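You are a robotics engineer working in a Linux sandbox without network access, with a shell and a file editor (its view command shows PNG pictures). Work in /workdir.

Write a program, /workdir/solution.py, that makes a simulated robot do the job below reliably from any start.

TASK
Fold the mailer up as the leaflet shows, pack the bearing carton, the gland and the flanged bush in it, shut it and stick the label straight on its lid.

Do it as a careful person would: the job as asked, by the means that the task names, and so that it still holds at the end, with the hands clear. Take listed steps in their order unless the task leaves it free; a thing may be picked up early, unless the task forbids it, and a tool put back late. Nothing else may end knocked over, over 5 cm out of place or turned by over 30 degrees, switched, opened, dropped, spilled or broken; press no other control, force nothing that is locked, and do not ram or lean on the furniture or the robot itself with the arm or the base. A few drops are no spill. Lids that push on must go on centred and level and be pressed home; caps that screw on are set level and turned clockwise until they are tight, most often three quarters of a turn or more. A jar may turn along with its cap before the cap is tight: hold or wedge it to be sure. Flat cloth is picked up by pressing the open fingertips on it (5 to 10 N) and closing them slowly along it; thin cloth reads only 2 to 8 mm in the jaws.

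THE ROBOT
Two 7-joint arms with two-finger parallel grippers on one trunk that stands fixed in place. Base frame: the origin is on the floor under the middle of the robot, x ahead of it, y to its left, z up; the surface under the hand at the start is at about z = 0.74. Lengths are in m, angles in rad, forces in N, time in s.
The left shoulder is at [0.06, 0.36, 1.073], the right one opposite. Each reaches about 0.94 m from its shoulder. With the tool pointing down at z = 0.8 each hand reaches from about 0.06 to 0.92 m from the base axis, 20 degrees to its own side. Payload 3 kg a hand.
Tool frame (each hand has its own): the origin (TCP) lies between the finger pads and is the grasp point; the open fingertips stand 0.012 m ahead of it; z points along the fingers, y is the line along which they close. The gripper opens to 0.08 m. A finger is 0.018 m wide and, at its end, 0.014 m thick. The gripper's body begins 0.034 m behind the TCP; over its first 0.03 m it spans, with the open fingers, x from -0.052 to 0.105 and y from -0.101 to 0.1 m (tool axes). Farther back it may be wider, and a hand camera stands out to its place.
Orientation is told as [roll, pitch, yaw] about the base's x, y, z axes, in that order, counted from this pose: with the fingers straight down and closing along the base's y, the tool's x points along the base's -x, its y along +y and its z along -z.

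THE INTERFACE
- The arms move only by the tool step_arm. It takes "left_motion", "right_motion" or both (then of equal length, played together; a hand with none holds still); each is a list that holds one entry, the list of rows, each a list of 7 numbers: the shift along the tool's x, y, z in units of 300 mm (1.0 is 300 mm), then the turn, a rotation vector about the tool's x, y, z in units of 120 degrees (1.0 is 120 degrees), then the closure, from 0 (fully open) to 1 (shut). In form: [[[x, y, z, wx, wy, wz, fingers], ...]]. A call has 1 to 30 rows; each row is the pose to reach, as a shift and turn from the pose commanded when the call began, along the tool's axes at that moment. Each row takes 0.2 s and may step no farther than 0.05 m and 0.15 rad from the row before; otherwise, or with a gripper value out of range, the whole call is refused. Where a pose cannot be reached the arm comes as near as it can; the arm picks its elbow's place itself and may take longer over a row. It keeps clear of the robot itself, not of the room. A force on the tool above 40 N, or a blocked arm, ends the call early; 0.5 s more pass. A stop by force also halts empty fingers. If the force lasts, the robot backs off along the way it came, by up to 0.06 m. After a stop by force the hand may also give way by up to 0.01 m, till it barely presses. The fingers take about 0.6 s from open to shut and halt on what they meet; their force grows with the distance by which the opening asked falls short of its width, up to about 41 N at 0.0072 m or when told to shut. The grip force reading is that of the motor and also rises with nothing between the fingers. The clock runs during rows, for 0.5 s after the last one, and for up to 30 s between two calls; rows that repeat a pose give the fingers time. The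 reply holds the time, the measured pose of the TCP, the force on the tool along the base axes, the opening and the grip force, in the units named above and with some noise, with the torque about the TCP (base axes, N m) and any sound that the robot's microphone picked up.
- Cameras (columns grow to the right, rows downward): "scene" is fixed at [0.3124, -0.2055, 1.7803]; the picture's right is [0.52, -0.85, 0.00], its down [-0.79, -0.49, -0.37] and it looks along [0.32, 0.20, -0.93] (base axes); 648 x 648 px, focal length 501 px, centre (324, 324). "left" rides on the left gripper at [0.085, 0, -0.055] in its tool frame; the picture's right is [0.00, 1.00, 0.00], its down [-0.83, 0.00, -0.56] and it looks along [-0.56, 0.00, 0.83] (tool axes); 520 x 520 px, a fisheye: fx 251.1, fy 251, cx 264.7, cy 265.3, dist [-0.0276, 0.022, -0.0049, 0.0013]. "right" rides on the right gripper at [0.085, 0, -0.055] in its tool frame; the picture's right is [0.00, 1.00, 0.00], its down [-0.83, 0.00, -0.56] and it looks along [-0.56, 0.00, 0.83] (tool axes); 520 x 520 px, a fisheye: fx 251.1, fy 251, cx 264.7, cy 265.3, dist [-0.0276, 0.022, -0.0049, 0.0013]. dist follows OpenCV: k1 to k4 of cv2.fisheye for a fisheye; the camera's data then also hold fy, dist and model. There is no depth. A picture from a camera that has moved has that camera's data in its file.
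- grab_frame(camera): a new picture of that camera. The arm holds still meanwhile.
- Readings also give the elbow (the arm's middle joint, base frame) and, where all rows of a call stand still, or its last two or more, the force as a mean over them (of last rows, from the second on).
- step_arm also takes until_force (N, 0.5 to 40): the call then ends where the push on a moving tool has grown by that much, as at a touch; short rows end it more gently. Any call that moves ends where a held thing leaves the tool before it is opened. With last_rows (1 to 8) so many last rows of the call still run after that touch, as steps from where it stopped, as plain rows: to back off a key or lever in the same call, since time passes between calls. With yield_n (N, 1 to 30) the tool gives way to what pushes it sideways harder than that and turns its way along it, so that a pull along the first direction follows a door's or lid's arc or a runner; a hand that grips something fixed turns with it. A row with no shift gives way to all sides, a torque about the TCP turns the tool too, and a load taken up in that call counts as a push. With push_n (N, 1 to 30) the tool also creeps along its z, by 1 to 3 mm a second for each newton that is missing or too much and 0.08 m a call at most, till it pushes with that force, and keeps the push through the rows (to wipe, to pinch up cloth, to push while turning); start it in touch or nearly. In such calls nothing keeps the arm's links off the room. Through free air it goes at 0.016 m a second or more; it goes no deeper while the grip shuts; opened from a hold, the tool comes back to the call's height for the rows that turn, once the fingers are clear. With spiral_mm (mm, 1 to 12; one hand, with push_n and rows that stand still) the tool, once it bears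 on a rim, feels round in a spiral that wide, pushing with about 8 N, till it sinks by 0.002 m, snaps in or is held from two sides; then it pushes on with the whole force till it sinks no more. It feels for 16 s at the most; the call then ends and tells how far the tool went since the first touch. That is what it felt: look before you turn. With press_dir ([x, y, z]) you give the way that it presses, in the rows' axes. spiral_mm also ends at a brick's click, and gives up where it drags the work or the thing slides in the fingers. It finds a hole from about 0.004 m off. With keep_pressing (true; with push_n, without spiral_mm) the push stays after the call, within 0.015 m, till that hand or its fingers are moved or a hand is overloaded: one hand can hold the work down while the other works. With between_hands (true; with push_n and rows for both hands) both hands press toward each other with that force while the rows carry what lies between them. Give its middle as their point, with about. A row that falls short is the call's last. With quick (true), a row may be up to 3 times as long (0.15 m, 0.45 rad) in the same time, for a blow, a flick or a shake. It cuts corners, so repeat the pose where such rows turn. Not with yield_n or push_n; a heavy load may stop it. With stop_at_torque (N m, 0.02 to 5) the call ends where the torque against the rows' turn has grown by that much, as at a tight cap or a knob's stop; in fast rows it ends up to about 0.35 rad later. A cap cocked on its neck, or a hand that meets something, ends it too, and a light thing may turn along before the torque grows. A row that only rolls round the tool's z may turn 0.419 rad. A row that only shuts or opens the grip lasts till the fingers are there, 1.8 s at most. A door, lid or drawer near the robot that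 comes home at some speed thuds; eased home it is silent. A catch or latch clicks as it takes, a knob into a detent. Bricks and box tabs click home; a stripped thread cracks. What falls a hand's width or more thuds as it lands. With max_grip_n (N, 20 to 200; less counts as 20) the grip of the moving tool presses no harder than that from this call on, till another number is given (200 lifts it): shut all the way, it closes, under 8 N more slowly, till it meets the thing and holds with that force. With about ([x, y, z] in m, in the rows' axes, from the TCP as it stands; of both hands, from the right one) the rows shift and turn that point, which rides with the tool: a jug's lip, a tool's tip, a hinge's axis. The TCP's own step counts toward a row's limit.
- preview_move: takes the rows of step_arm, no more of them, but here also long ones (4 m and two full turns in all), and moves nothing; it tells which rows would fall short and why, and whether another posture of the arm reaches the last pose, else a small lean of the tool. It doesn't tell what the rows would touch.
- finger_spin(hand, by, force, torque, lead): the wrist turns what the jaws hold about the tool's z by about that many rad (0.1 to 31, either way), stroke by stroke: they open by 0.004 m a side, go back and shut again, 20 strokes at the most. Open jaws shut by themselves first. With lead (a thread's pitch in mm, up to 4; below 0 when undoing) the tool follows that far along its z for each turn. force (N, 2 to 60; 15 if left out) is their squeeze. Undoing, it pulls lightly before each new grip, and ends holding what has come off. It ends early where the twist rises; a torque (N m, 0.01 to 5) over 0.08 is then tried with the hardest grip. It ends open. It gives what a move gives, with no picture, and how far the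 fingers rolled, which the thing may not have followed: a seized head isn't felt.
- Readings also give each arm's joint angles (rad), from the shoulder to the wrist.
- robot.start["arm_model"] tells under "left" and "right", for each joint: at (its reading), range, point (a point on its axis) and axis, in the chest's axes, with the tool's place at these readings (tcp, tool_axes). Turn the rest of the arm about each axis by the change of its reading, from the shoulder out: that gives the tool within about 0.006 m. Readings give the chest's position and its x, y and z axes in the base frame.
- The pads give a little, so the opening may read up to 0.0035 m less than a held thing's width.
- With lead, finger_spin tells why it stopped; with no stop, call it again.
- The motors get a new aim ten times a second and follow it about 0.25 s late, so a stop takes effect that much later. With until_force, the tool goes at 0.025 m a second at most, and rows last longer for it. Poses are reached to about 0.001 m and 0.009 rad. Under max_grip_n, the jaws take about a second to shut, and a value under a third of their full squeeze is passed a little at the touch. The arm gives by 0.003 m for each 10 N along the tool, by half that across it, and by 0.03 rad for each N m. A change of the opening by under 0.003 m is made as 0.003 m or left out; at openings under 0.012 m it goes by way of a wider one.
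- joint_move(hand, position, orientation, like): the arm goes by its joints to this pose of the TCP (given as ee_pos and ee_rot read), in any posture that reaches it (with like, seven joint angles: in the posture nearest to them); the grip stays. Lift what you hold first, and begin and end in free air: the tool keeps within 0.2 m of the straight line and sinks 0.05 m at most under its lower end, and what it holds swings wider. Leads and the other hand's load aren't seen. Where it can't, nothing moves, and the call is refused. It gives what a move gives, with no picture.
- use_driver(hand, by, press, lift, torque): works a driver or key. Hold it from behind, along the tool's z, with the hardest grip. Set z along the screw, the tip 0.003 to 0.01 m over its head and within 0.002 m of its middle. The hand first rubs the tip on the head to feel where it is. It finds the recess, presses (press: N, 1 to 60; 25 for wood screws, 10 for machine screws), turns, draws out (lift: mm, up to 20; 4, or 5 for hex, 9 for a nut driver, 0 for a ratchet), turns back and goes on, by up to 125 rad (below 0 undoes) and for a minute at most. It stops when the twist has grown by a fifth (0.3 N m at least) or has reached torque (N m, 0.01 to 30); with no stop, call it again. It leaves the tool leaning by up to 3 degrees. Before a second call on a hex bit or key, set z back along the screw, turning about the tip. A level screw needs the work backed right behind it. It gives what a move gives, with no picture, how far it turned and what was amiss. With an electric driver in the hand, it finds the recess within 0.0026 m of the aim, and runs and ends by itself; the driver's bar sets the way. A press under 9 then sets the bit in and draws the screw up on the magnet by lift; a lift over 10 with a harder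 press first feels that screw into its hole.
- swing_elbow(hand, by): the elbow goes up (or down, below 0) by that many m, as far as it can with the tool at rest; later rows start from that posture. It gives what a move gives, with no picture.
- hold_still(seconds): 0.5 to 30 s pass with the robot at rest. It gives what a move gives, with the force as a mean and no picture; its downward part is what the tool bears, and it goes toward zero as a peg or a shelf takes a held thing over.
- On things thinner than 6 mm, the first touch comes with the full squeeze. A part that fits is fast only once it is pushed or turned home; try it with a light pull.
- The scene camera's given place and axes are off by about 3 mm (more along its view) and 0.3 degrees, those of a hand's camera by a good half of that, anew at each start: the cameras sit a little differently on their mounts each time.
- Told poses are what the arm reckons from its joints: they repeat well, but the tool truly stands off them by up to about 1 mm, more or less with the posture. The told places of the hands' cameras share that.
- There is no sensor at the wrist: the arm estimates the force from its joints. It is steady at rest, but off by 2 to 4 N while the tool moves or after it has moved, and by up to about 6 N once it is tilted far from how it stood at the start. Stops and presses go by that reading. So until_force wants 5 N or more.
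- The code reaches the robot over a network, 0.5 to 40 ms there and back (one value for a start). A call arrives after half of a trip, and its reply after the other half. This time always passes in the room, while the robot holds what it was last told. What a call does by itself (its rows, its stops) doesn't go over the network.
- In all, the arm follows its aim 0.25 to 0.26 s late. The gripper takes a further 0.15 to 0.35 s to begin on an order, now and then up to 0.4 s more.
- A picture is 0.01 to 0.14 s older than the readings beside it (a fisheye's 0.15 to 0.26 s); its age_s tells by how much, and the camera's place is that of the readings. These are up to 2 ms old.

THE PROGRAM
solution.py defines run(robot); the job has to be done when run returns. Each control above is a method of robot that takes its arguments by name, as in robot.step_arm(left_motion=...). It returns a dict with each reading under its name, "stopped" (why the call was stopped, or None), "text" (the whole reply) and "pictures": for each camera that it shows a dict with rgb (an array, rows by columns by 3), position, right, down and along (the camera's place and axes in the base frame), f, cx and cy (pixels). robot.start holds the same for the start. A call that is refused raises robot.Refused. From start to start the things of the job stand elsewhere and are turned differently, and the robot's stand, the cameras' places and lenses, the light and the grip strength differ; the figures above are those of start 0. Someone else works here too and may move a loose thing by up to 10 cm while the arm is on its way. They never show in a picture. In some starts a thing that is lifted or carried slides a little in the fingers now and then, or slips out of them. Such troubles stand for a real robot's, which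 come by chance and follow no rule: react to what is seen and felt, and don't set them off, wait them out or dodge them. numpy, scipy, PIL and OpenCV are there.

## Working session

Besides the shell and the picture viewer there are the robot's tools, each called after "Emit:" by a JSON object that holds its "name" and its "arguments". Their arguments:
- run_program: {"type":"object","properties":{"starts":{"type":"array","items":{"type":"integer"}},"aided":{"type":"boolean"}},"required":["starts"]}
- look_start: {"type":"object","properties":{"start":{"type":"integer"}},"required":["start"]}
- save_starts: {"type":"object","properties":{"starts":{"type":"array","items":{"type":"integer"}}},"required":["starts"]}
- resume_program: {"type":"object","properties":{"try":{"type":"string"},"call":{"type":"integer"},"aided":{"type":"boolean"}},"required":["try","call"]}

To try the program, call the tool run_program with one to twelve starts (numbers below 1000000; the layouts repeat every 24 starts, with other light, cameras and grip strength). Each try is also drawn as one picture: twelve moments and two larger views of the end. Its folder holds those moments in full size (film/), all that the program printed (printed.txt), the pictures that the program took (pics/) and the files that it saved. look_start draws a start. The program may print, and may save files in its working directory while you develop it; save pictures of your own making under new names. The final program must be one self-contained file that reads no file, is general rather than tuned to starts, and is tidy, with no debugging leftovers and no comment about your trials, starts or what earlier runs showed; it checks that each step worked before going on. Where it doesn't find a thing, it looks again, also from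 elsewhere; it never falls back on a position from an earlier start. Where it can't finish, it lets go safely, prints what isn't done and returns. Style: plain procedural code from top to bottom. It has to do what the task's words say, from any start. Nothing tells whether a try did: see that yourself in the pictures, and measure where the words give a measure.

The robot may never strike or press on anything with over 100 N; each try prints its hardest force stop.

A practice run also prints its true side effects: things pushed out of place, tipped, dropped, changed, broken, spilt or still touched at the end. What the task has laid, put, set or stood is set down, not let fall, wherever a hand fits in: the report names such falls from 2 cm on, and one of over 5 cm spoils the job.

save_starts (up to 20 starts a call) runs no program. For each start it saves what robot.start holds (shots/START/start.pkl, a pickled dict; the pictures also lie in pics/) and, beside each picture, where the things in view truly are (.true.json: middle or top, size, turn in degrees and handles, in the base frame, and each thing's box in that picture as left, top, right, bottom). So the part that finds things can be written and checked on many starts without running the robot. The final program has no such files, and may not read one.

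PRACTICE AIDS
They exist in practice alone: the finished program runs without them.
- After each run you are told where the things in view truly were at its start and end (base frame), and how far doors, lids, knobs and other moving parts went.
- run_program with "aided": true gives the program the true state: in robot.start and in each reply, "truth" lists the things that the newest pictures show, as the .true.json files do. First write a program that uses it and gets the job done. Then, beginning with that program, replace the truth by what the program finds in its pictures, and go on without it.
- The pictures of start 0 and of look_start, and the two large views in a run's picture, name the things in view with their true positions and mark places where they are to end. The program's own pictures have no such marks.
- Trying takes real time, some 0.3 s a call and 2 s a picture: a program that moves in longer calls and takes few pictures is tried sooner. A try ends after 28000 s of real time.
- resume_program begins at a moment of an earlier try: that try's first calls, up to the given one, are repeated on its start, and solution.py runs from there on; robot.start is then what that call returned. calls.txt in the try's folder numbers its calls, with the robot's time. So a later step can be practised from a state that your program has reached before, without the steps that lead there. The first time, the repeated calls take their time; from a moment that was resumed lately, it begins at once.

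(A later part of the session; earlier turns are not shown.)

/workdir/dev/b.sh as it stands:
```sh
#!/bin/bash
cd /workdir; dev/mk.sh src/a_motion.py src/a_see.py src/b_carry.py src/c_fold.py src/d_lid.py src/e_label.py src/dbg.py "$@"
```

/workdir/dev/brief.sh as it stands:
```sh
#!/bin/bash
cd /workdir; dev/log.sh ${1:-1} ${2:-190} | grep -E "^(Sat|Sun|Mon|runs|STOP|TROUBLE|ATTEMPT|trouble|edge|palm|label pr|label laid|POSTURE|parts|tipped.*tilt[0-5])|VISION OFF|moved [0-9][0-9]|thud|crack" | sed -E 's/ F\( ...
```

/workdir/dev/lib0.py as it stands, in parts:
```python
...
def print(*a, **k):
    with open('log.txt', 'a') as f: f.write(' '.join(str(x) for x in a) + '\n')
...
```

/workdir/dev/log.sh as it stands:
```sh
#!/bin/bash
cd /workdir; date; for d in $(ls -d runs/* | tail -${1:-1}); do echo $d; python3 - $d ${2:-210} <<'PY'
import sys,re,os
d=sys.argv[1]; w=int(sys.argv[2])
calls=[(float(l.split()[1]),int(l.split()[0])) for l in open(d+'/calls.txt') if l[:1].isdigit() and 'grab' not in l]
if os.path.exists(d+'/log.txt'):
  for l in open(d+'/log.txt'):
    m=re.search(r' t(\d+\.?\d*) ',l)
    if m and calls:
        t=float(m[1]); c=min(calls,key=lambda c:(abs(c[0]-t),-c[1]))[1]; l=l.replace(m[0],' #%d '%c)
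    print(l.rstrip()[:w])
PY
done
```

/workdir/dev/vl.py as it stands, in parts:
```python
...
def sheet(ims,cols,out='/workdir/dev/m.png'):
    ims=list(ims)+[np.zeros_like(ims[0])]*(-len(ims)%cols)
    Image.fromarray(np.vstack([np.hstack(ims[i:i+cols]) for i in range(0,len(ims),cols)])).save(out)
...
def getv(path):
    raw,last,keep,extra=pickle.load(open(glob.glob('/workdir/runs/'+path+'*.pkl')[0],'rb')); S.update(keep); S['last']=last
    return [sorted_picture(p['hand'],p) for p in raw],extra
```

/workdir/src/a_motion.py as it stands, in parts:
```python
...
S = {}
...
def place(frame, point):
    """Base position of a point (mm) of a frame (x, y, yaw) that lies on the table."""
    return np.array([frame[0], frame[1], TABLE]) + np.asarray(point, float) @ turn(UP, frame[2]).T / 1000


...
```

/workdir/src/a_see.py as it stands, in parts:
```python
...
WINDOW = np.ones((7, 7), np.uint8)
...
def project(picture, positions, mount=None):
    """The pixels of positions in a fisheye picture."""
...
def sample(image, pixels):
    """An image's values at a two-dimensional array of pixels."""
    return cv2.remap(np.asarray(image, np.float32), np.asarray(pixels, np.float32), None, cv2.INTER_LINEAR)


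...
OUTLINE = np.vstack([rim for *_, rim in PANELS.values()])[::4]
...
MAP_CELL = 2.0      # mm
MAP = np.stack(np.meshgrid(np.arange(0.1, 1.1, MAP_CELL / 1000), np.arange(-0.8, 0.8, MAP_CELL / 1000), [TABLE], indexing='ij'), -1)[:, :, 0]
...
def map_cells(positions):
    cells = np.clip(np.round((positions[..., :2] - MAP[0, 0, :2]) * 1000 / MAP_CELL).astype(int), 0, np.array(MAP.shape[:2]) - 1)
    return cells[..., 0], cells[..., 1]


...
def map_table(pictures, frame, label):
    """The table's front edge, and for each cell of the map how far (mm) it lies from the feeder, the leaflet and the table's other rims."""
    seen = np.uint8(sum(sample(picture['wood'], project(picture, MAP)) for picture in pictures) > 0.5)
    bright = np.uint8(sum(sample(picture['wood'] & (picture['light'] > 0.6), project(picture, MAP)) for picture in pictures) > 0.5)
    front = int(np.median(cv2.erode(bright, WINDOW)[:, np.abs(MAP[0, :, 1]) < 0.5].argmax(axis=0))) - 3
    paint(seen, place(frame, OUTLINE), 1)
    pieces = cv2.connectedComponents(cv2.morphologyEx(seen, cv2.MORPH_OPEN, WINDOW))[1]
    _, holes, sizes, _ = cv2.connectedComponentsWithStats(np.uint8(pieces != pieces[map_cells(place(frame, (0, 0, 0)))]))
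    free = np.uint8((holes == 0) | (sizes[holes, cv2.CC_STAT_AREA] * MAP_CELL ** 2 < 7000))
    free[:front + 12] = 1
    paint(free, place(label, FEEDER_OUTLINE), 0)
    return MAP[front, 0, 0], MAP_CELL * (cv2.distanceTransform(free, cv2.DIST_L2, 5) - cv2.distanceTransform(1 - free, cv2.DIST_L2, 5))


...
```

View /workdir/dev/m.png

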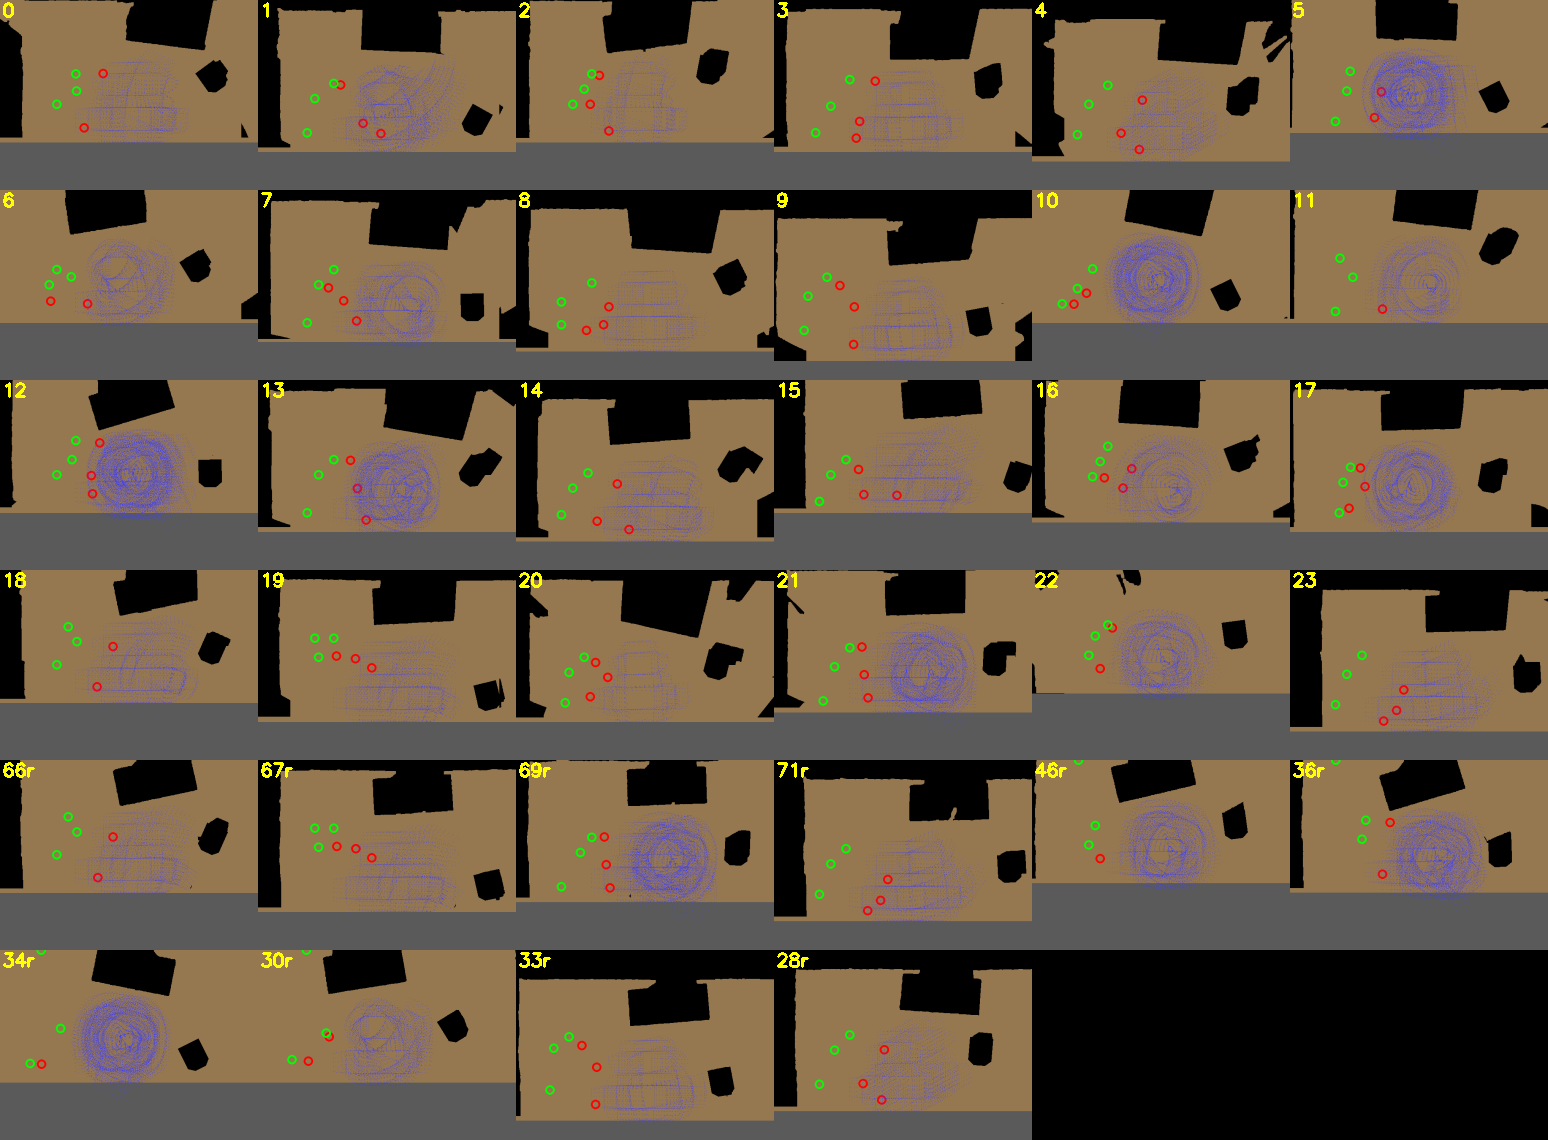

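```bash
cd /workdir && cat > dev/v14.py <<'E'
exec(open('/workdir/dev/vl.py').read())
ims=[]
for r in ('126_start66','126_start67','126_start69','114_start60','114_start63','126_start71'):
    P,_=getv(r+'/v01'); F=S['frame']; m=dict(S['mount']); getv(r+'/v03'); L=S['label']
    e,room=map_table(P,F,L)
    n,lab,st_,c=cv2.connectedComponentsWithStats(np.uint8(room<0))
    print(r,e,[(int(s[4]*4),np.round(MAP[int(cc[1]),int(cc[0])][:2],2).tolist()) for s,cc in zip(st_[1:],c[1:])], room[map_cells(place(F,OUTLINE))].min())
    seen=np.uint8(sum(sample(p['wood'],project(p,MAP)) for p in P)>0.5)
    im=np.zeros((*MAP.shape[:2],3),np.uint8); im[seen>0]=(150,120,80); im[room<0,2]=255; im[map_cells(place(F,OUTLINE))]=(255,255,255); ims.append(cv2.resize(im[::-1,::-1],None,fx=.65,fy=.65,interpolation=cv2.INTER_AREA))
sheet(ims,3)
E
python3 dev/v14.py
```

```text
126_start66 0.40000000000000024 [(3424, [0.48, -0.79]), (52, [0.43, -0.29]), (130476, [0.76, 0.7]), (20936, [0.7, -0.41]), (80556, [0.99, -0.09])] 2.0
126_start67 0.30000000000000016 [(2204, [0.36, -0.79]), (56, [0.33, -0.32]), (316648, [0.86, 0.29]), (20320, [0.44, -0.5])] 2.0
126_start69 0.3520000000000002 [(4852, [0.42, -0.78]), (88, [0.38, 0.12]), (106972, [0.74, 0.72]), (32552, [0.82, -0.77]), (21516, [0.63, -0.45]), (94016, [0.98, -0.07])] 2.0
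114_start60 0.40200000000000025 [(6736, [0.49, -0.78]), (100100, [0.76, 0.72]), (19596, [0.62, -0.39]), (28916, [0.86, -0.77]), (82012, [0.98, 0.03])] 2.0
114_start63 0.40000000000000024 [(2512, [0.47, -0.79]), (164908, [0.76, 0.68]), (24408, [0.6, -0.58]), (79808, [1.0, -0.16])] -2.0
126_start71 0.2520000000000001 [(2124, [0.3, -0.79]), (423308, [0.84, 0.24]), (22152, [0.54, -0.53])] 50.0
```

View /workdir/dev/m.png

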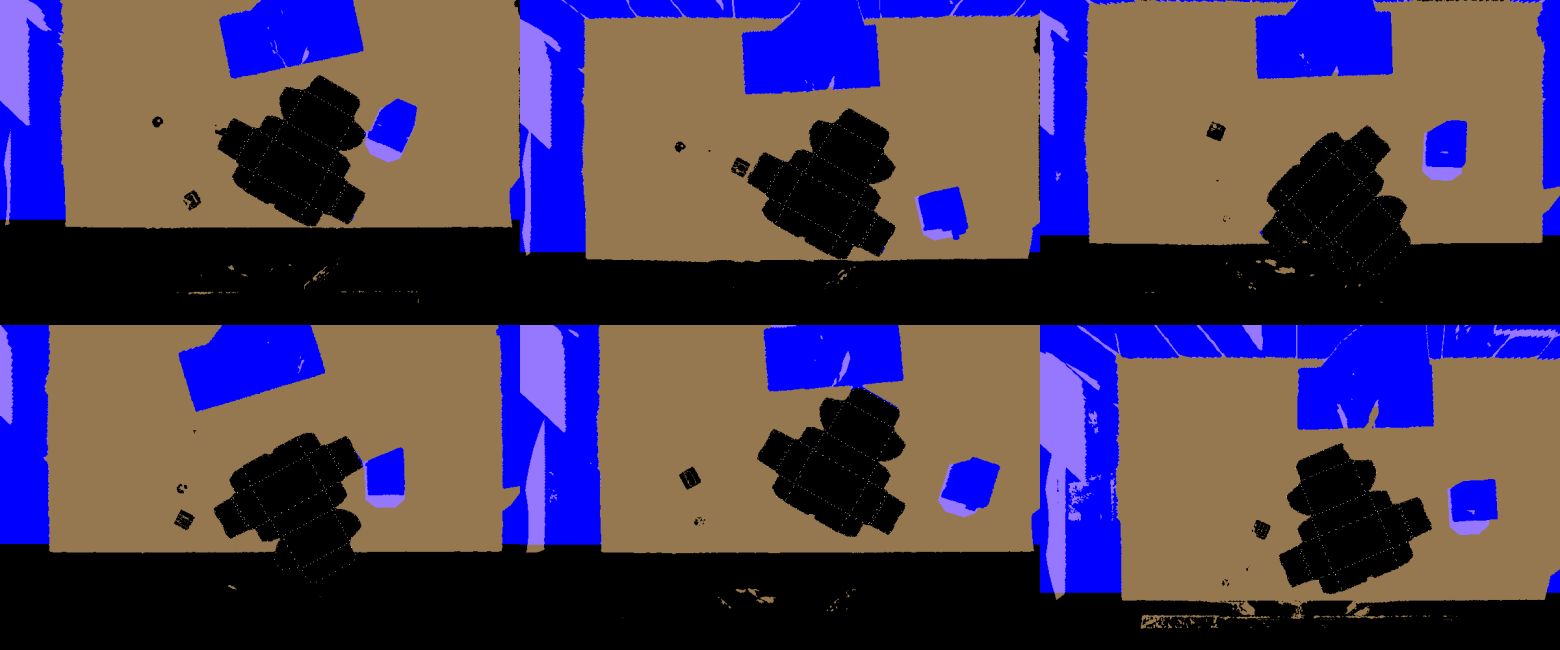

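```bash
cd /workdir && python3 - <<'E'
import sys; sys.path.insert(0,'dev'); from ed import *
sub('a_see',"""    _, holes, sizes, _ = cv2.connectedComponentsWithStats(np.uint8(pieces != pieces[map_cells(place(frame, (0, 0, 0)))]))
    free = np.uint8((holes == 0) | (sizes[holes, cv2.CC_STAT_AREA] * MAP_CELL ** 2 < 7000))
    free[:front + 12] = 1
""","""    unseen = np.uint8(pieces != pieces[map_cells(place(frame, (0, 0, 0)))])
    unseen[:front + 12] = 0
    _, holes, sizes, _ = cv2.connectedComponentsWithStats(cv2.morphologyEx(unseen, cv2.MORPH_OPEN, WINDOW))
    free = np.uint8((holes == 0) | (sizes[holes, cv2.CC_STAT_AREA] * MAP_CELL ** 2 < 7000))
""")
E
python3 dev/v14.py; dev/b.sh
```

```text
126_start66 0.40000000000000024 [(130408, [0.76, 0.7]), (20904, [0.7, -0.41]), (80528, [0.99, -0.09])] 2.0
126_start67 0.30000000000000016 [(316472, [0.86, 0.29]), (20300, [0.44, -0.5])] 64.0
126_start69 0.3520000000000002 [(106768, [0.74, 0.72]), (31828, [0.82, -0.77]), (21516, [0.63, -0.45]), (91128, [0.97, -0.08])] 106.0
114_start60 0.40200000000000025 [(100040, [0.76, 0.72]), (19452, [0.62, -0.39]), (28856, [0.86, -0.77]), (81944, [0.98, 0.03])] 2.0
114_start63 0.40000000000000024 [(164856, [0.76, 0.68]), (24368, [0.6, -0.58]), (79372, [1.0, -0.16])] -2.0
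126_start71 0.2520000000000001 [(423052, [0.84, 0.24]), (22152, [0.54, -0.53])] 50.0
```

Emit:
{"name": "run_program", "arguments": {"starts": [91,93,95,81,82,72], "aided": true}}

```text
start 91: the program ran to its end; ended at 596 s after 349 calls; force stops 0; side effects: none; picture: runs/127_start91/film.png
truly, at the start (base frame, m): mailer middle [0.47, -0.128, 0.741], turned -120.0 degrees; bearing carton middle [0.584, 0.121, 0.748], turned -116.0 degrees; mailer inside top [0.474, -0.13, 0.743], turned -120.0 degrees; gland middle [0.633, 0.205, 0.748], turned -59.0 degrees; flanged bush middle [0.646, 0.306, 0.749], turned -64.0 degrees; label middle [0.406, -0.497, 0.815], turned -77.0 degrees; mailer lid middle [0.628, -0.217, 0.741], turned to -0.0 degrees (shut 90.0, open 0.0); mailer tuck flap middle [0.703, -0.26, 0.741], turned to -0.0 degrees (shut 90.0, open 0.0); mailer right lid wing middle [0.574, -0.314, 0.741], turned to 0.0 degrees (shut 90.0, open 0.0); mailer back wall middle [0.55, -0.173, 0.741], turned to -0.0 degrees (shut 90.0, open 0.0); mailer left lid wing middle [0.683, -0.121, 0.741], turned to 0.0 degrees (shut 90.0, open 0.0); mailer right back ear middle [0.489, -0.278, 0.741], turned to 0.0 degrees (shut 90.0, open 0.0); mailer left back ear middle [0.608, -0.067, 0.741], turned to 0.0 degrees (shut 90.0, open 0.0); mailer right outer wall middle [0.406, -0.242, 0.741], turned to -0.0 degrees (shut 90.0, open 0.0); leaflet middle [0.912, -0.096, 0.873], turned -87.0 degrees; mailer right wall top middle [0.388, -0.273, 0.741], turned to 0.0 degrees (shut 90.0, open 0.0)
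truly, at the end (base frame, m): mailer middle [0.482, 0.092, 0.741], turned -89.0 degrees; bearing carton middle [0.48, 0.089, 0.751], turned -89.0 degrees; gland middle [0.458, 0.14, 0.751], turned -28.0 degrees; label middle [0.406, -0.497, 0.815], turned -77.0 degrees; label feeder middle [0.448, -0.488, 0.777], turned -77.0 degrees; mailer left lid wing middle [0.479, 0.178, 0.826], turned to 90.9 degrees (shut 90.0, open 0.0); mailer left wall top middle [0.481, 0.187, 0.807], turned to 89.6 degrees (shut 90.0, open 0.0); mailer left outer wall middle [0.481, 0.19, 0.774], turned to 89.6 degrees (shut 90.0, open 0.0); mailer tuck flap middle [0.425, 0.091, 0.874], turned to 55.5 degrees (shut 90.0, open 0.0); mailer lid middle [0.497, 0.092, 0.844], turned to 48.0 degrees (shut 90.0, open 0.0); mailer back wall middle [0.541, 0.092, 0.774], turned to 91.2 degrees (shut 90.0, open 0.0); mailer front wall middle [0.424, 0.091, 0.774], turned to 90.9 degrees (shut 90.0, open 0.0); mailer right lid wing middle [0.482, 0.01, 0.827], turned to 103.2 degrees (shut 90.0, open 0.0)
truly, parts that move: mailer lid turns from 90 (shut) to 0 (open) degrees: -0 at the start, -2.5 to 86.4 on the way, 48 at the end; mailer tuck flap turns from 90 (shut) to 0 (open) degrees: -0 at the start, -0 to 112.1 on the way, 55.5 at the end; mailer right lid wing turns from 90 (shut) to 0 (open) degrees: 0 at the start, 0 to 172 on the way, 103.2 at the end; mailer back wall turns from 90 (shut) to 0 (open) degrees: -0 at the start, -0 to 91.2 on the way, 91.2 at the end; mailer left lid wing turns from 90 (shut) to 0 (open) degrees: 0 at the start, 0 to 172 on the way, 90.9 at the end; mailer right back ear turns from 90 (shut) to 0 (open) degrees: 0 at the start, 0 to 172 on the way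, 89.5 at the end; mailer left back ear turns from 90 (shut) to 0 (open) degrees: 0 at the start, 0 to 172 on the way, 89.5 at the end; mailer right outer wall turns from 90 (shut) to 0 (open) degrees: -0 at the start, -0 to 90.4 on the way, 89.6 at the end
Stopped, as the lid did not stay shut. Not done: shutting the lid, sticking the label on.

start 93: the program ran to its end; ended at 757 s after 459 calls; force stops 2, the hardest at 52 N; side effects: none; picture: runs/127_start93/film.png
truly, at the start (base frame, m): mailer middle [0.511, -0.079, 0.741], turned 135.0 degrees; bearing carton middle [0.694, 0.255, 0.748], turned 66.0 degrees; mailer inside top [0.509, -0.082, 0.743], turned 135.0 degrees; gland middle [0.548, 0.243, 0.748], turned 74.0 degrees; flanged bush middle [0.426, 0.223, 0.749], turned 25.0 degrees; label middle [0.586, -0.44, 0.815], turned -93.0 degrees; label feeder middle [0.629, -0.442, 0.777], turned -93.0 degrees; mailer left inner wall middle [0.655, -0.222, 0.741], turned to 0.0 degrees (shut 90.0, open 0.0); mailer left wall top middle [0.63, -0.197, 0.741], turned to 0.0 degrees (shut 90.0, open 0.0); mailer left back ear middle [0.534, -0.229, 0.741], turned to 0.0 degrees (shut 90.0, open 0.0); mailer left outer wall middle [0.604, -0.172, 0.741], turned to -0.0 degrees (shut 90.0, open 0.0); mailer left lid wing middle [0.462, -0.287, 0.741], turned to 0.0 degrees (shut 90.0, open 0.0); mailer right front ear middle [0.489, 0.07, 0.741], turned to -0.0 degrees (shut 90.0, open 0.0); mailer left front ear middle [0.661, -0.101, 0.741], turned to -0.0 degrees (shut 90.0, open 0.0); mailer back wall middle [0.447, -0.144, 0.741], turned to -0.0 degrees (shut 90.0, open 0.0); mailer right inner wall middle [0.368,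 0.063, 0.741], turned to 0.0 degrees (shut 90.0, open 0.0)
truly, at the end (base frame, m): mailer middle [0.491, 0.093, 0.741], turned -91.0 degrees; label middle [0.491, 0.091, 0.806], turned -91.0 degrees; label feeder middle [0.629, -0.442, 0.777], turned -93.0 degrees; mailer left wall top middle [0.492, 0.189, 0.807], turned to 90.0 degrees (shut 90.0, open 0.0); mailer left outer wall middle [0.492, 0.192, 0.774], turned to 89.6 degrees (shut 90.0, open 0.0); mailer left inner wall middle [0.492, 0.185, 0.775], turned to 89.4 degrees (shut 90.0, open 0.0); mailer left lid wing middle [0.493, 0.18, 0.78], turned to 90.4 degrees (shut 90.0, open 0.0); mailer lid middle [0.492, 0.093, 0.804], turned to 91.5 degrees (shut 90.0, open 0.0); mailer front wall middle [0.432, 0.094, 0.774], turned to 89.4 degrees (shut 90.0, open 0.0); mailer tuck flap middle [0.435, 0.094, 0.773], turned to 88.1 degrees (shut 90.0, open 0.0); mailer back wall middle [0.549, 0.093, 0.774], turned to 90.8 degrees (shut 90.0, open 0.0)
truly, parts that move: mailer left inner wall turns from 90 (shut) to 0 (open) degrees: 0 at the start, 0 to 107.9 on the way, 89.4 at the end; mailer left wall top turns from 90 (shut) to 0 (open) degrees: 0 at the start, 0 to 90.1 on the way, 90 at the end; mailer left back ear turns from 90 (shut) to 0 (open) degrees: 0 at the start, 0 to 172 on the way, 89.5 at the end; mailer left outer wall turns from 90 (shut) to 0 (open) degrees: -0 at the start, -0 to 90.4 on the way, 89.6 at the end; mailer left lid wing turns from 90 (shut) to 0 (open) degrees: 0 at the start, 0 to 172 on the way, 90.4 at the end; mailer right front ear turns from 90 (shut) to 0 (open) degrees: -0 at the start, -15.6 to 171.6 on the way, 89.5 at the end; mailer left front ear turns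 from 90 (shut) to 0 (open) degrees: -0 at the start, -2.2 to 168.8 on the way, 89.5 at the end; mailer back wall turns from 90 (shut) to 0 (open) degrees: -0 at the start, -0 to 91.2 on the way, 90.8 at the end
The mailer is folded, packed, shut and labelled.

start 95: the program ran to its end; ended at 647 s after 369 calls; force stops 0; side effects: none; picture: runs/127_start95/film.png
truly, at the start (base frame, m): mailer middle [0.43, -0.171, 0.741], turned -68.0 degrees; bearing carton middle [0.467, 0.119, 0.748], turned 156.0 degrees; mailer inside top [0.433, -0.17, 0.743], turned -68.0 degrees; gland middle [0.359, 0.158, 0.748], turned -62.0 degrees; flanged bush middle [0.305, 0.226, 0.749], turned -11.0 degrees; label middle [0.496, -0.522, 0.815], turned -87.0 degrees; mailer left lid wing middle [0.555, 0.001, 0.741], turned to 0.0 degrees (shut 90.0, open 0.0); mailer left back ear middle [0.467, -0.025, 0.741], turned to 0.0 degrees (shut 90.0, open 0.0); mailer right back ear middle [0.559, -0.249, 0.741], turned to 0.0 degrees (shut 90.0, open 0.0); mailer right inner wall middle [0.507, -0.358, 0.741], turned to 0.0 degrees (shut 90.0, open 0.0); mailer right wall top middle [0.493, -0.326, 0.741], turned to 0.0 degrees (shut 90.0, open 0.0); label feeder middle [0.539, -0.52, 0.777], turned -87.0 degrees; mailer right lid wing middle [0.64, -0.204, 0.741], turned to 0.0 degrees (shut 90.0, open 0.0); mailer right outer wall middle [0.48, -0.292, 0.741], turned to -0.0 degrees (shut 90.0, open 0.0); mailer tuck flap middle [0.677, -0.069, 0.741], turned to -0.0 degrees (shut 90.0, open 0.0); mailer lid middle [0.597, -0.102, 0.741], turned to -0.0 degrees (shut 90.0, open 0.0)
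truly, at the end (base frame, m): mailer middle [0.477, 0.094, 0.741], turned -92.0 degrees; label middle [0.548, -0.519, 0.815], turned -84.0 degrees; label feeder middle [0.539, -0.52, 0.777], turned -87.0 degrees; mailer left wall top middle [0.48, 0.189, 0.807], turned to 88.5 degrees (shut 90.0, open 0.0); mailer left outer wall middle [0.48, 0.193, 0.774], turned to 89.6 degrees (shut 90.0, open 0.0); mailer left inner wall middle [0.48, 0.186, 0.775], turned to 90.8 degrees (shut 90.0, open 0.0); mailer left lid wing middle [0.481, 0.181, 0.78], turned to 90.7 degrees (shut 90.0, open 0.0); mailer lid middle [0.478, 0.094, 0.804], turned to 91.2 degrees (shut 90.0, open 0.0); mailer front wall middle [0.418, 0.096, 0.774], turned to 89.2 degrees (shut 90.0, open 0.0); mailer tuck flap middle [0.421, 0.096, 0.773], turned to 88.4 degrees (shut 90.0, open 0.0); mailer back wall middle [0.536, 0.093, 0.774], turned to 91.1 degrees (shut 90.0, open 0.0)
truly, parts that move: mailer left lid wing turns from 90 (shut) to 0 (open) degrees: 0 at the start, 0 to 172 on the way, 90.7 at the end; mailer left back ear turns from 90 (shut) to 0 (open) degrees: 0 at the start, 0 to 172 on the way, 89.5 at the end; mailer right back ear turns from 90 (shut) to 0 (open) degrees: 0 at the start, 0 to 172 on the way, 89.5 at the end; mailer right inner wall turns from 90 (shut) to 0 (open) degrees: 0 at the start, 0 to 107.3 on the way, 90.4 at the end; mailer right wall top turns from 90 (shut) to 0 (open) degrees: 0 at the start, 0 to 89.2 on the way, 89 at the end; mailer right lid wing turns from 90 (shut) to 0 (open) degrees: 0 at the start, 0 to 172 on the way, 103.2 at the end; mailer right outer wall turns from 90 (shut) to 0 (open) degrees: -0 at the start, -0 to 90.4 on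 the way, 89.6 at the end; mailer tuck flap turns from 90 (shut) to 0 (open) degrees: -0 at the start, -0 to 112 on the way, 88.4 at the end
Stopped, as the label was not found. Not done: sticking the label on.

start 81: the program ran to its end; ended at 366 s after 203 calls; force stops 0; side effects: none; picture: runs/127_start81/film.png
truly, at the start (base frame, m): mailer middle [0.34, -0.046, 0.741], turned -76.0 degrees; bearing carton middle [0.287, 0.299, 0.748], turned -15.0 degrees; mailer inside top [0.344, -0.045, 0.743], turned -76.0 degrees; gland middle [0.597, 0.372, 0.748], turned -167.0 degrees; flanged bush middle [0.483, 0.295, 0.749], turned 106.0 degrees; label middle [0.374, -0.368, 0.815], turned -79.0 degrees; mailer right lid wing middle [0.544, -0.109, 0.741], turned to 0.0 degrees (shut 90.0, open 0.0); mailer right back ear middle [0.457, -0.141, 0.741], turned to 0.0 degrees (shut 90.0, open 0.0); mailer lid middle [0.516, -0.001, 0.741], turned to -0.0 degrees (shut 90.0, open 0.0); mailer right outer wall middle [0.372, -0.173, 0.741], turned to -0.0 degrees (shut 90.0, open 0.0); mailer right wall top middle [0.381, -0.208, 0.741], turned to 0.0 degrees (shut 90.0, open 0.0); mailer back wall middle [0.429, -0.023, 0.741], turned to -0.0 degrees (shut 90.0, open 0.0); mailer right inner wall middle [0.39, -0.242, 0.741], turned to 0.0 degrees (shut 90.0, open 0.0); leaflet middle [0.807, -0.084, 0.873], turned -85.0 degrees; mailer tuck flap middle [0.6, 0.02, 0.741], turned to -0.0 degrees (shut 90.0, open 0.0); label feeder middle [0.417, -0.36, 0.777], turned -79.0 degrees
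truly, at the end (base frame, m): mailer middle [0.465, 0.216, 0.742], turned -90.0 degrees; bearing carton middle [0.361, 0.539, 0.748], turned 30.0 degrees; mailer inside top [0.469, 0.216, 0.743], turned -90.0 degrees; gland middle [0.64, 0.441, 0.748], turned -142.0 degrees; flanged bush middle [0.582, 0.521, 0.749], turned 123.0 degrees; label middle [0.374, -0.368, 0.815], turned -79.0 degrees; label feeder middle [0.417, -0.36, 0.777], turned -79.0 degrees; mailer left lid wing middle [0.613, 0.326, 0.826], turned to 1.1 degrees (shut 90.0, open 0.0); mailer left back ear middle [0.528, 0.311, 0.782], turned to 89.4 degrees (shut 90.0, open 0.0); mailer left inner wall middle [0.465, 0.418, 0.742], turned to 0.8 degrees (shut 90.0, open 0.0); mailer left front ear middle [0.422, 0.313, 0.779], turned to 85.8 degrees (shut 90.0, open 0.0); mailer left wall top middle [0.465, 0.383, 0.742], turned to 0.7 degrees (shut 90.0, open 0.0); mailer left outer wall middle [0.465, 0.347, 0.742], turned to -0.0 degrees (shut 90.0, open 0.0); mailer lid middle [0.613, 0.215, 0.826], turned to -0.8 degrees (shut 90.0, open 0.0); mailer tuck flap middle [0.676, 0.215, 0.884], turned to 0.1 degrees (shut 90.0, open 0.0); mailer front wall middle [0.396, 0.216, 0.772], turned to 73.2 degrees (shut 90.0, open 0.0)
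truly, parts that move: mailer right lid wing turns from 90 (shut) to 0 (open) degrees: 0 at the start, 0 to 1.3 on the way, 1.3 at the end; mailer right back ear turns from 90 (shut) to 0 (open) degrees: 0 at the start, 0 to 172 on the way, 90.6 at the end; mailer lid turns from 90 (shut) to 0 (open) degrees: -0 at the start, -0.8 to 0.1 on the way, -0.8 at the end; mailer right outer wall turns from 90 (shut) to 0 (open) degrees: -0 at the start, -0.3 to 7.8 on the way, 0 at the end; mailer right wall top turns from 90 (shut) to 0 (open) degrees: 0 at the start, 0 to 1 on the way, 1 at the end; mailer back wall turns from 90 (shut) to 0 (open) degrees: -0 at the start, -0 to 91.1 on the way, 43.7 at the end; mailer right inner wall turns from 90 (shut) to 0 (open) degrees: 0 at the start, 0 to 0.6 on the way, 0.6 at the end; mailer tuck flap turns from 90 (shut) to 0 (open) degrees: -0 at the start, -0 to 0.1 on the way, 0.1 at the end
Backing off, as a move was stopped: out of reach.
Backing off, as a move was stopped: out of reach.
Stopped, as the back wall stuck halfway. Not done: folding the mailer up, packing the parts, shutting the lid, sticking the label on.

start 82: the program ran to its end; ended at 700 s after 411 calls; force stops 2, the hardest at 81 N; side effects: none; picture: runs/127_start82/film.png
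truly, at the start (base frame, m): mailer middle [0.598, 0.052, 0.741], turned 69.0 degrees; bearing carton middle [0.684, 0.399, 0.748], turned 123.0 degrees; mailer inside top [0.595, 0.053, 0.743], turned 69.0 degrees; gland middle [0.498, 0.497, 0.748], turned 115.0 degrees; flanged bush middle [0.555, 0.431, 0.749], turned 17.0 degrees; label middle [0.513, -0.318, 0.815], turned -64.0 degrees; mailer left wall top middle [0.539, -0.105, 0.741], turned to 0.0 degrees (shut 90.0, open 0.0); mailer left inner wall middle [0.527, -0.138, 0.741], turned to 0.0 degrees (shut 90.0, open 0.0); mailer left outer wall middle [0.552, -0.071, 0.741], turned to -0.0 degrees (shut 90.0, open 0.0); mailer left back ear middle [0.471, -0.03, 0.741], turned to 0.0 degrees (shut 90.0, open 0.0); mailer left front ear middle [0.64, -0.094, 0.741], turned to -0.0 degrees (shut 90.0, open 0.0); label feeder middle [0.552, -0.299, 0.777], turned -64.0 degrees; mailer left lid wing middle [0.389, 0.012, 0.741], turned to 0.0 degrees (shut 90.0, open 0.0); mailer back wall middle [0.512, 0.084, 0.741], turned to -0.0 degrees (shut 90.0, open 0.0); mailer front wall middle [0.684, 0.019, 0.741], turned to 0.0 degrees (shut 90.0, open 0.0); mailer lid middle [0.428, 0.115, 0.741], turned to -0.0 degrees (shut 90.0, open 0.0)
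truly, at the end (base frame, m): label middle [0.531, 0.158, 0.806], turned -93.0 degrees; mailer left wall top middle [0.532, 0.254, 0.807], turned to 88.3 degrees (shut 90.0, open 0.0); label feeder middle [0.552, -0.299, 0.777], turned -64.0 degrees; mailer left outer wall middle [0.533, 0.257, 0.774], turned to 89.6 degrees (shut 90.0, open 0.0); mailer left lid wing middle [0.533, 0.246, 0.78], turned to 90.3 degrees (shut 90.0, open 0.0); mailer left inner wall middle [0.532, 0.25, 0.775], turned to 91.1 degrees (shut 90.0, open 0.0); mailer lid middle [0.53, 0.159, 0.804], turned to 91.5 degrees (shut 90.0, open 0.0); mailer front wall middle [0.47, 0.161, 0.774], turned to 89.4 degrees (shut 90.0, open 0.0); mailer tuck flap middle [0.473, 0.161, 0.773], turned to 88.1 degrees (shut 90.0, open 0.0); mailer back wall middle [0.588, 0.157, 0.774], turned to 90.8 degrees (shut 90.0, open 0.0); mailer right wall top middle [0.526, 0.064, 0.807], turned to 88.9 degrees (shut 90.0, open 0.0); mailer right inner wall middle [0.526, 0.068, 0.775], turned to 90.5 degrees (shut 90.0, open 0.0); mailer right outer wall middle [0.526, 0.06, 0.774], turned to 89.6 degrees (shut 90.0, open 0.0)
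truly, parts that move: mailer left wall top turns from 90 (shut) to 0 (open) degrees: 0 at the start, 0 to 88.5 on the way, 88.3 at the end; mailer left inner wall turns from 90 (shut) to 0 (open) degrees: 0 at the start, -0.1 to 111.3 on the way, 91.1 at the end; mailer left outer wall turns from 90 (shut) to 0 (open) degrees: -0 at the start, -0 to 90.4 on the way, 89.6 at the end; mailer left back ear turns from 90 (shut) to 0 (open) degrees: 0 at the start, 0 to 172 on the way, 89.5 at the end; mailer left front ear turns from 90 (shut) to 0 (open) degrees: -0 at the start, -3.2 to 172 on the way, 89.5 at the end; mailer left lid wing turns from 90 (shut) to 0 (open) degrees: 0 at the start, -1.8 to 172 on the way, 90.3 at the end; mailer back wall turns from 90 (shut) to 0 (open) degrees: -0 at the start, -0 to 91.2 on the way, 90.8 at the end; mailer front wall turns from 90 (shut) to 0 (open) degrees: 0 at the start, 0 to 142.7 on the way, 89.4 at the end
The mailer is folded, packed, shut and labelled.

start 72: the program ran to its end; ended at 654 s after 370 calls; force stops 0; side effects: none; picture: runs/127_start72/film.png
truly, at the start (base frame, m): mailer middle [0.538, -0.005, 0.741], turned -115.0 degrees; bearing carton middle [0.711, 0.175, 0.748], turned 6.0 degrees; mailer inside top [0.542, -0.007, 0.743], turned -115.0 degrees; gland middle [0.427, 0.275, 0.748], turned -87.0 degrees; flanged bush middle [0.621, 0.316, 0.749], turned 151.0 degrees; label middle [0.665, -0.417, 0.815], turned -54.0 degrees; mailer right back ear middle [0.569, -0.153, 0.741], turned to 0.0 degrees (shut 90.0, open 0.0); mailer right lid wing middle [0.657, -0.183, 0.741], turned to 0.0 degrees (shut 90.0, open 0.0); mailer right wall top middle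 [0.468, -0.156, 0.741], turned to 0.0 degrees (shut 90.0, open 0.0); mailer right outer wall middle [0.483, -0.124, 0.741], turned to -0.0 degrees (shut 90.0, open 0.0); mailer right inner wall middle [0.453, -0.188, 0.741], turned to 0.0 degrees (shut 90.0, open 0.0); mailer back wall middle [0.622, -0.044, 0.741], turned to -0.0 degrees (shut 90.0, open 0.0); mailer lid middle [0.703, -0.081, 0.741], turned to -0.0 degrees (shut 90.0, open 0.0); mailer right front ear middle [0.406, -0.077, 0.741], turned to -0.0 degrees (shut 90.0, open 0.0); label feeder middle [0.7, -0.392, 0.777], turned -54.0 degrees; mailer tuck flap middle [0.781, -0.118, 0.741], turned to -0.0 degrees (shut 90.0, open 0.0)
truly, at the end (base frame, m): label middle [0.492, 0.088, 0.806], turned -92.0 degrees; mailer left wall top middle [0.494, 0.185, 0.807], turned to 90.3 degrees (shut 90.0, open 0.0); label feeder middle [0.7, -0.392, 0.777], turned -54.0 degrees; mailer left outer wall middle [0.494, 0.189, 0.774], turned to 89.6 degrees (shut 90.0, open 0.0); mailer left lid wing middle [0.495, 0.177, 0.78], turned to 89.1 degrees (shut 90.0, open 0.0); mailer left inner wall middle [0.494, 0.181, 0.774], turned to 89.0 degrees (shut 90.0, open 0.0); mailer lid middle [0.492, 0.09, 0.804], turned to 91.5 degrees (shut 90.0, open 0.0); mailer front wall middle [0.432, 0.091, 0.774], turned to 89.4 degrees (shut 90.0, open 0.0); mailer tuck flap middle [0.436, 0.091, 0.773], turned to 88.1 degrees (shut 90.0, open 0.0); mailer back wall middle [0.55, 0.089, 0.774], turned to 90.8 degrees (shut 90.0, open 0.0)
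truly, parts that move: mailer right back ear turns from 90 (shut) to 0 (open) degrees: 0 at the start, 0 to 172 on the way, 89.5 at the end; mailer right lid wing turns from 90 (shut) to 0 (open) degrees: 0 at the start, 0 to 172 on the way, 103.2 at the end; mailer right wall top turns from 90 (shut) to 0 (open) degrees: 0 at the start, 0 to 89.1 on the way, 89 at the end; mailer right outer wall turns from 90 (shut) to 0 (open) degrees: -0 at the start, -0 to 90.4 on the way, 89.6 at the end; mailer right inner wall turns from 90 (shut) to 0 (open) degrees: 0 at the start, 0 to 107.4 on the way, 90.3 at the end; mailer back wall turns from 90 (shut) to 0 (open) degrees: -0 at the start, -0 to 91.2 on the way, 90.8 at the end; mailer lid turns from 90 (shut) to 0 (open) degrees: -0 at the start, -2.5 to 91.5 on the way, 91.5 at the end; mailer right front ear turns from 90 (shut) to 0 (open) degrees: -0 at the start, -19.5 to 169.5 on the way, 89.5 at the end
The mailer is folded, packed, shut and labelled.
```

```bash
cd /workdir && dev/brief.sh 6 170
```

```text
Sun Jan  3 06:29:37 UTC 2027
runs/127_start72
edge 0.352 work [  0.48   0.09 -90.  ] from [ 5.39000e-01 -4.00000e-03 -1.14914e+02]
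palm [89.6 90.4 88.9 tabX 90.8 z 0.5] fw 87.5 bw 89.4 #165
palm [89.6 89.1 90.3 tabX 90.9 z 0.7] fw 88.5 bw 90.6 #206
v37 r #336 fit 1 err(1.4 -3.8 -0.5) moved 1.7 lw=95/89 rw=95/103 VISION OFF
label laid #343 g43.6 ([1.6, 0.0, 67.0], -0.6, 2, [0.805, 0.809]) 91.2
label pressed #367 g80.0 ([2.1, 0.3, 66.0], -0.8, 2, [0.804, 0.808]) 91.5
parts [('b', 0, -8, 11, 0), ('g', -50, -33, 11, 0), ('f', 50, -29, 12, 0)]
runs/127_start81
edge 0.202 work [  0.46   0.22 -90.  ] from [ 3.400e-01 -4.600e-02 -7.581e+01]
tipped #156 L(-189.9 84.8 45.6) g0.0 R(81.9 -61.0 38.2) g2.7 M(6.6 -2.1 -0.0) tilt1
STOP out of reach ['ar as the arm can: row 7 (row 7: the arm would meet the other arm; short by 0.002 m and 0.07 rad)'] [[-1.642, -0.792, 2.086, 2.578, 1.784, 0.534, -1.0
ATTEMPT raise_back_wall a move was stopped: out of reach
STOP out of reach ['r as the arm can: row 1 (row 1: the arm would meet the other arm; short by 0.012 m and 0.0 rad)'] [[-1.812, -0.524, 2.213, 2.599, 1.581, 0.298, -1.044
ATTEMPT raise_back_wall a move was stopped: out of reach
STOP out of reach ['r as the arm can: row 5 (row 5: the arm would meet the other arm; short by 0.013 m and 0.0 rad)'] [[-1.81, -0.522, 2.211, 2.601, 1.581, 0.298, -1.042]
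TROUBLE the back wall stuck halfway
trouble #198 L(-180.1 -25.6 232.3) g80.0 R(75.2 -60.1 36.3) g2.7 M(0.1 -0.9 -0.1)
runs/127_start82
edge 0.402 work [  0.52   0.16 -90.  ] from [5.9900e-01 5.2000e-02 6.9327e+01]
STOP stopped in row 7 (left hand): limit at 81 N 
v11 lr #49 fit 203 err(-57.8 67.3 -24.3) moved 152.6  VISION OFF
v12 lr #49 fit 0 err(-0.1 -1.1 -0.0) moved 152.6
STOP stopped in row 23 (left hand): limit at 53 N (the reading [] [[0.675, 0.592, -0.012, 2.183, 0.023, 0.372, 0.539], [0.288, 1.269, 0.3
v16 lr #80 fit 0 err(-1.3 -0.6 -0.1) moved 14.6
palm [89.6 88.5 90.8 tabX 90.8 z 0.7] fw 87.9 bw 90.6 #214
palm [89.6 89.1 90.3 tabX 90.9 z 0.7] fw 88.5 bw 90.6 #255
v45 r #386 fit 1 err(0.5 -3.2 -0.2) moved 1.0 lw=95/90 rw=95/103 VISION OFF
label laid #393 g43.5 ([0.8, 1.2, 67.0], -1.0, 2, [0.805, 0.808]) 91.1
label pressed #407 g80.0 ([1.0, 2.0, 66.0], -1.0, 2, [0.804, 0.808]) 91.5
parts [('b', 0, -5, 11, 0), ('f', 51, -24, 12, 0)]
runs/127_start91
edge 0.302 work [  0.48   0.09 -90.  ] from [   0.471   -0.129 -119.4  ]
palm [89.6 89.8 89.6 tabX 90.9 z 0.6] fw 85.8 bw 89.4 #197
palm [89.6 89.3 90.0 tabX 90.8 z 0.6] fw 88.5 bw 90.0 #238
TROUBLE the lid did not stay shut
trouble #344 L(-174.3 -22.6 231.4) g80.2 R(184.7 -19.0 231.8) g79.4 M(-1.0 -0.2 0.1)
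parts [('b', 3, -2, 11, 0), ('g', -49, -24, 11, 0), ('f', 52, -22, 12, 0)]
runs/127_start93
edge 0.352 work [  0.48   0.09 -90.  ] from [ 5.13000e-01 -8.00000e-02  1.35124e+02]
STOP stopped in row 5 (left hand): the held thing left the tool
STOP stopped in row 2 (left hand): limit at 40 N 
STOP stopped in row 8 (left hand): limit at 52 N 
palm [89.6 90.1 89.3 tabX 90.9 z 0.5] fw 87.0 bw 90.6 #239
palm [89.6 89.2 90.1 tabX 90.8 z 0.7] fw 88.5 bw 90.0 #280
STOP stopped in row 4 (left hand): the held thing left the tool
STOP stopped in row 5 (left hand): the held thing left the tool
label laid #442 g44.2 ([2.6, -0.0, 66.0], -0.4, 2, [0.805, 0.808]) 91.2
label pressed #456 g79.9 ([2.3, 0.2, 66.0], -0.3, 2, [0.804, 0.808]) 91.5
parts [('b', 1, -7, 11, 0), ('g', -49, -31, 11, 0), ('f', 51, -26, 12, 0)]
runs/127_start95
edge 0.252 work [  0.475   0.09  -90.   ] from [  0.429  -0.172 -67.562]
STOP stopped in row 15 (left hand): the held thing left the tool
palm [89.6 88.7 90.7 tabX 90.9 z 0.7] fw 86.2 bw 88.9 #182
palm [89.6 89.2 90.2 tabX 90.9 z 0.6] fw 88.4 bw 89.4 #224
STOP stopped in row 5 (left hand): the held thing left the tool
TROUBLE the label was not found
trouble #366 L(-336.7 -6.1 241.8) g79.9 R(487.0 215.7 302.2) g79.6 M(-0.3 -0.5 -0.2)
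parts [('b', 1, -4, 11, 0), ('g', -50, -27, 11, 0), ('f', 52, -24, 12, 0)]
```

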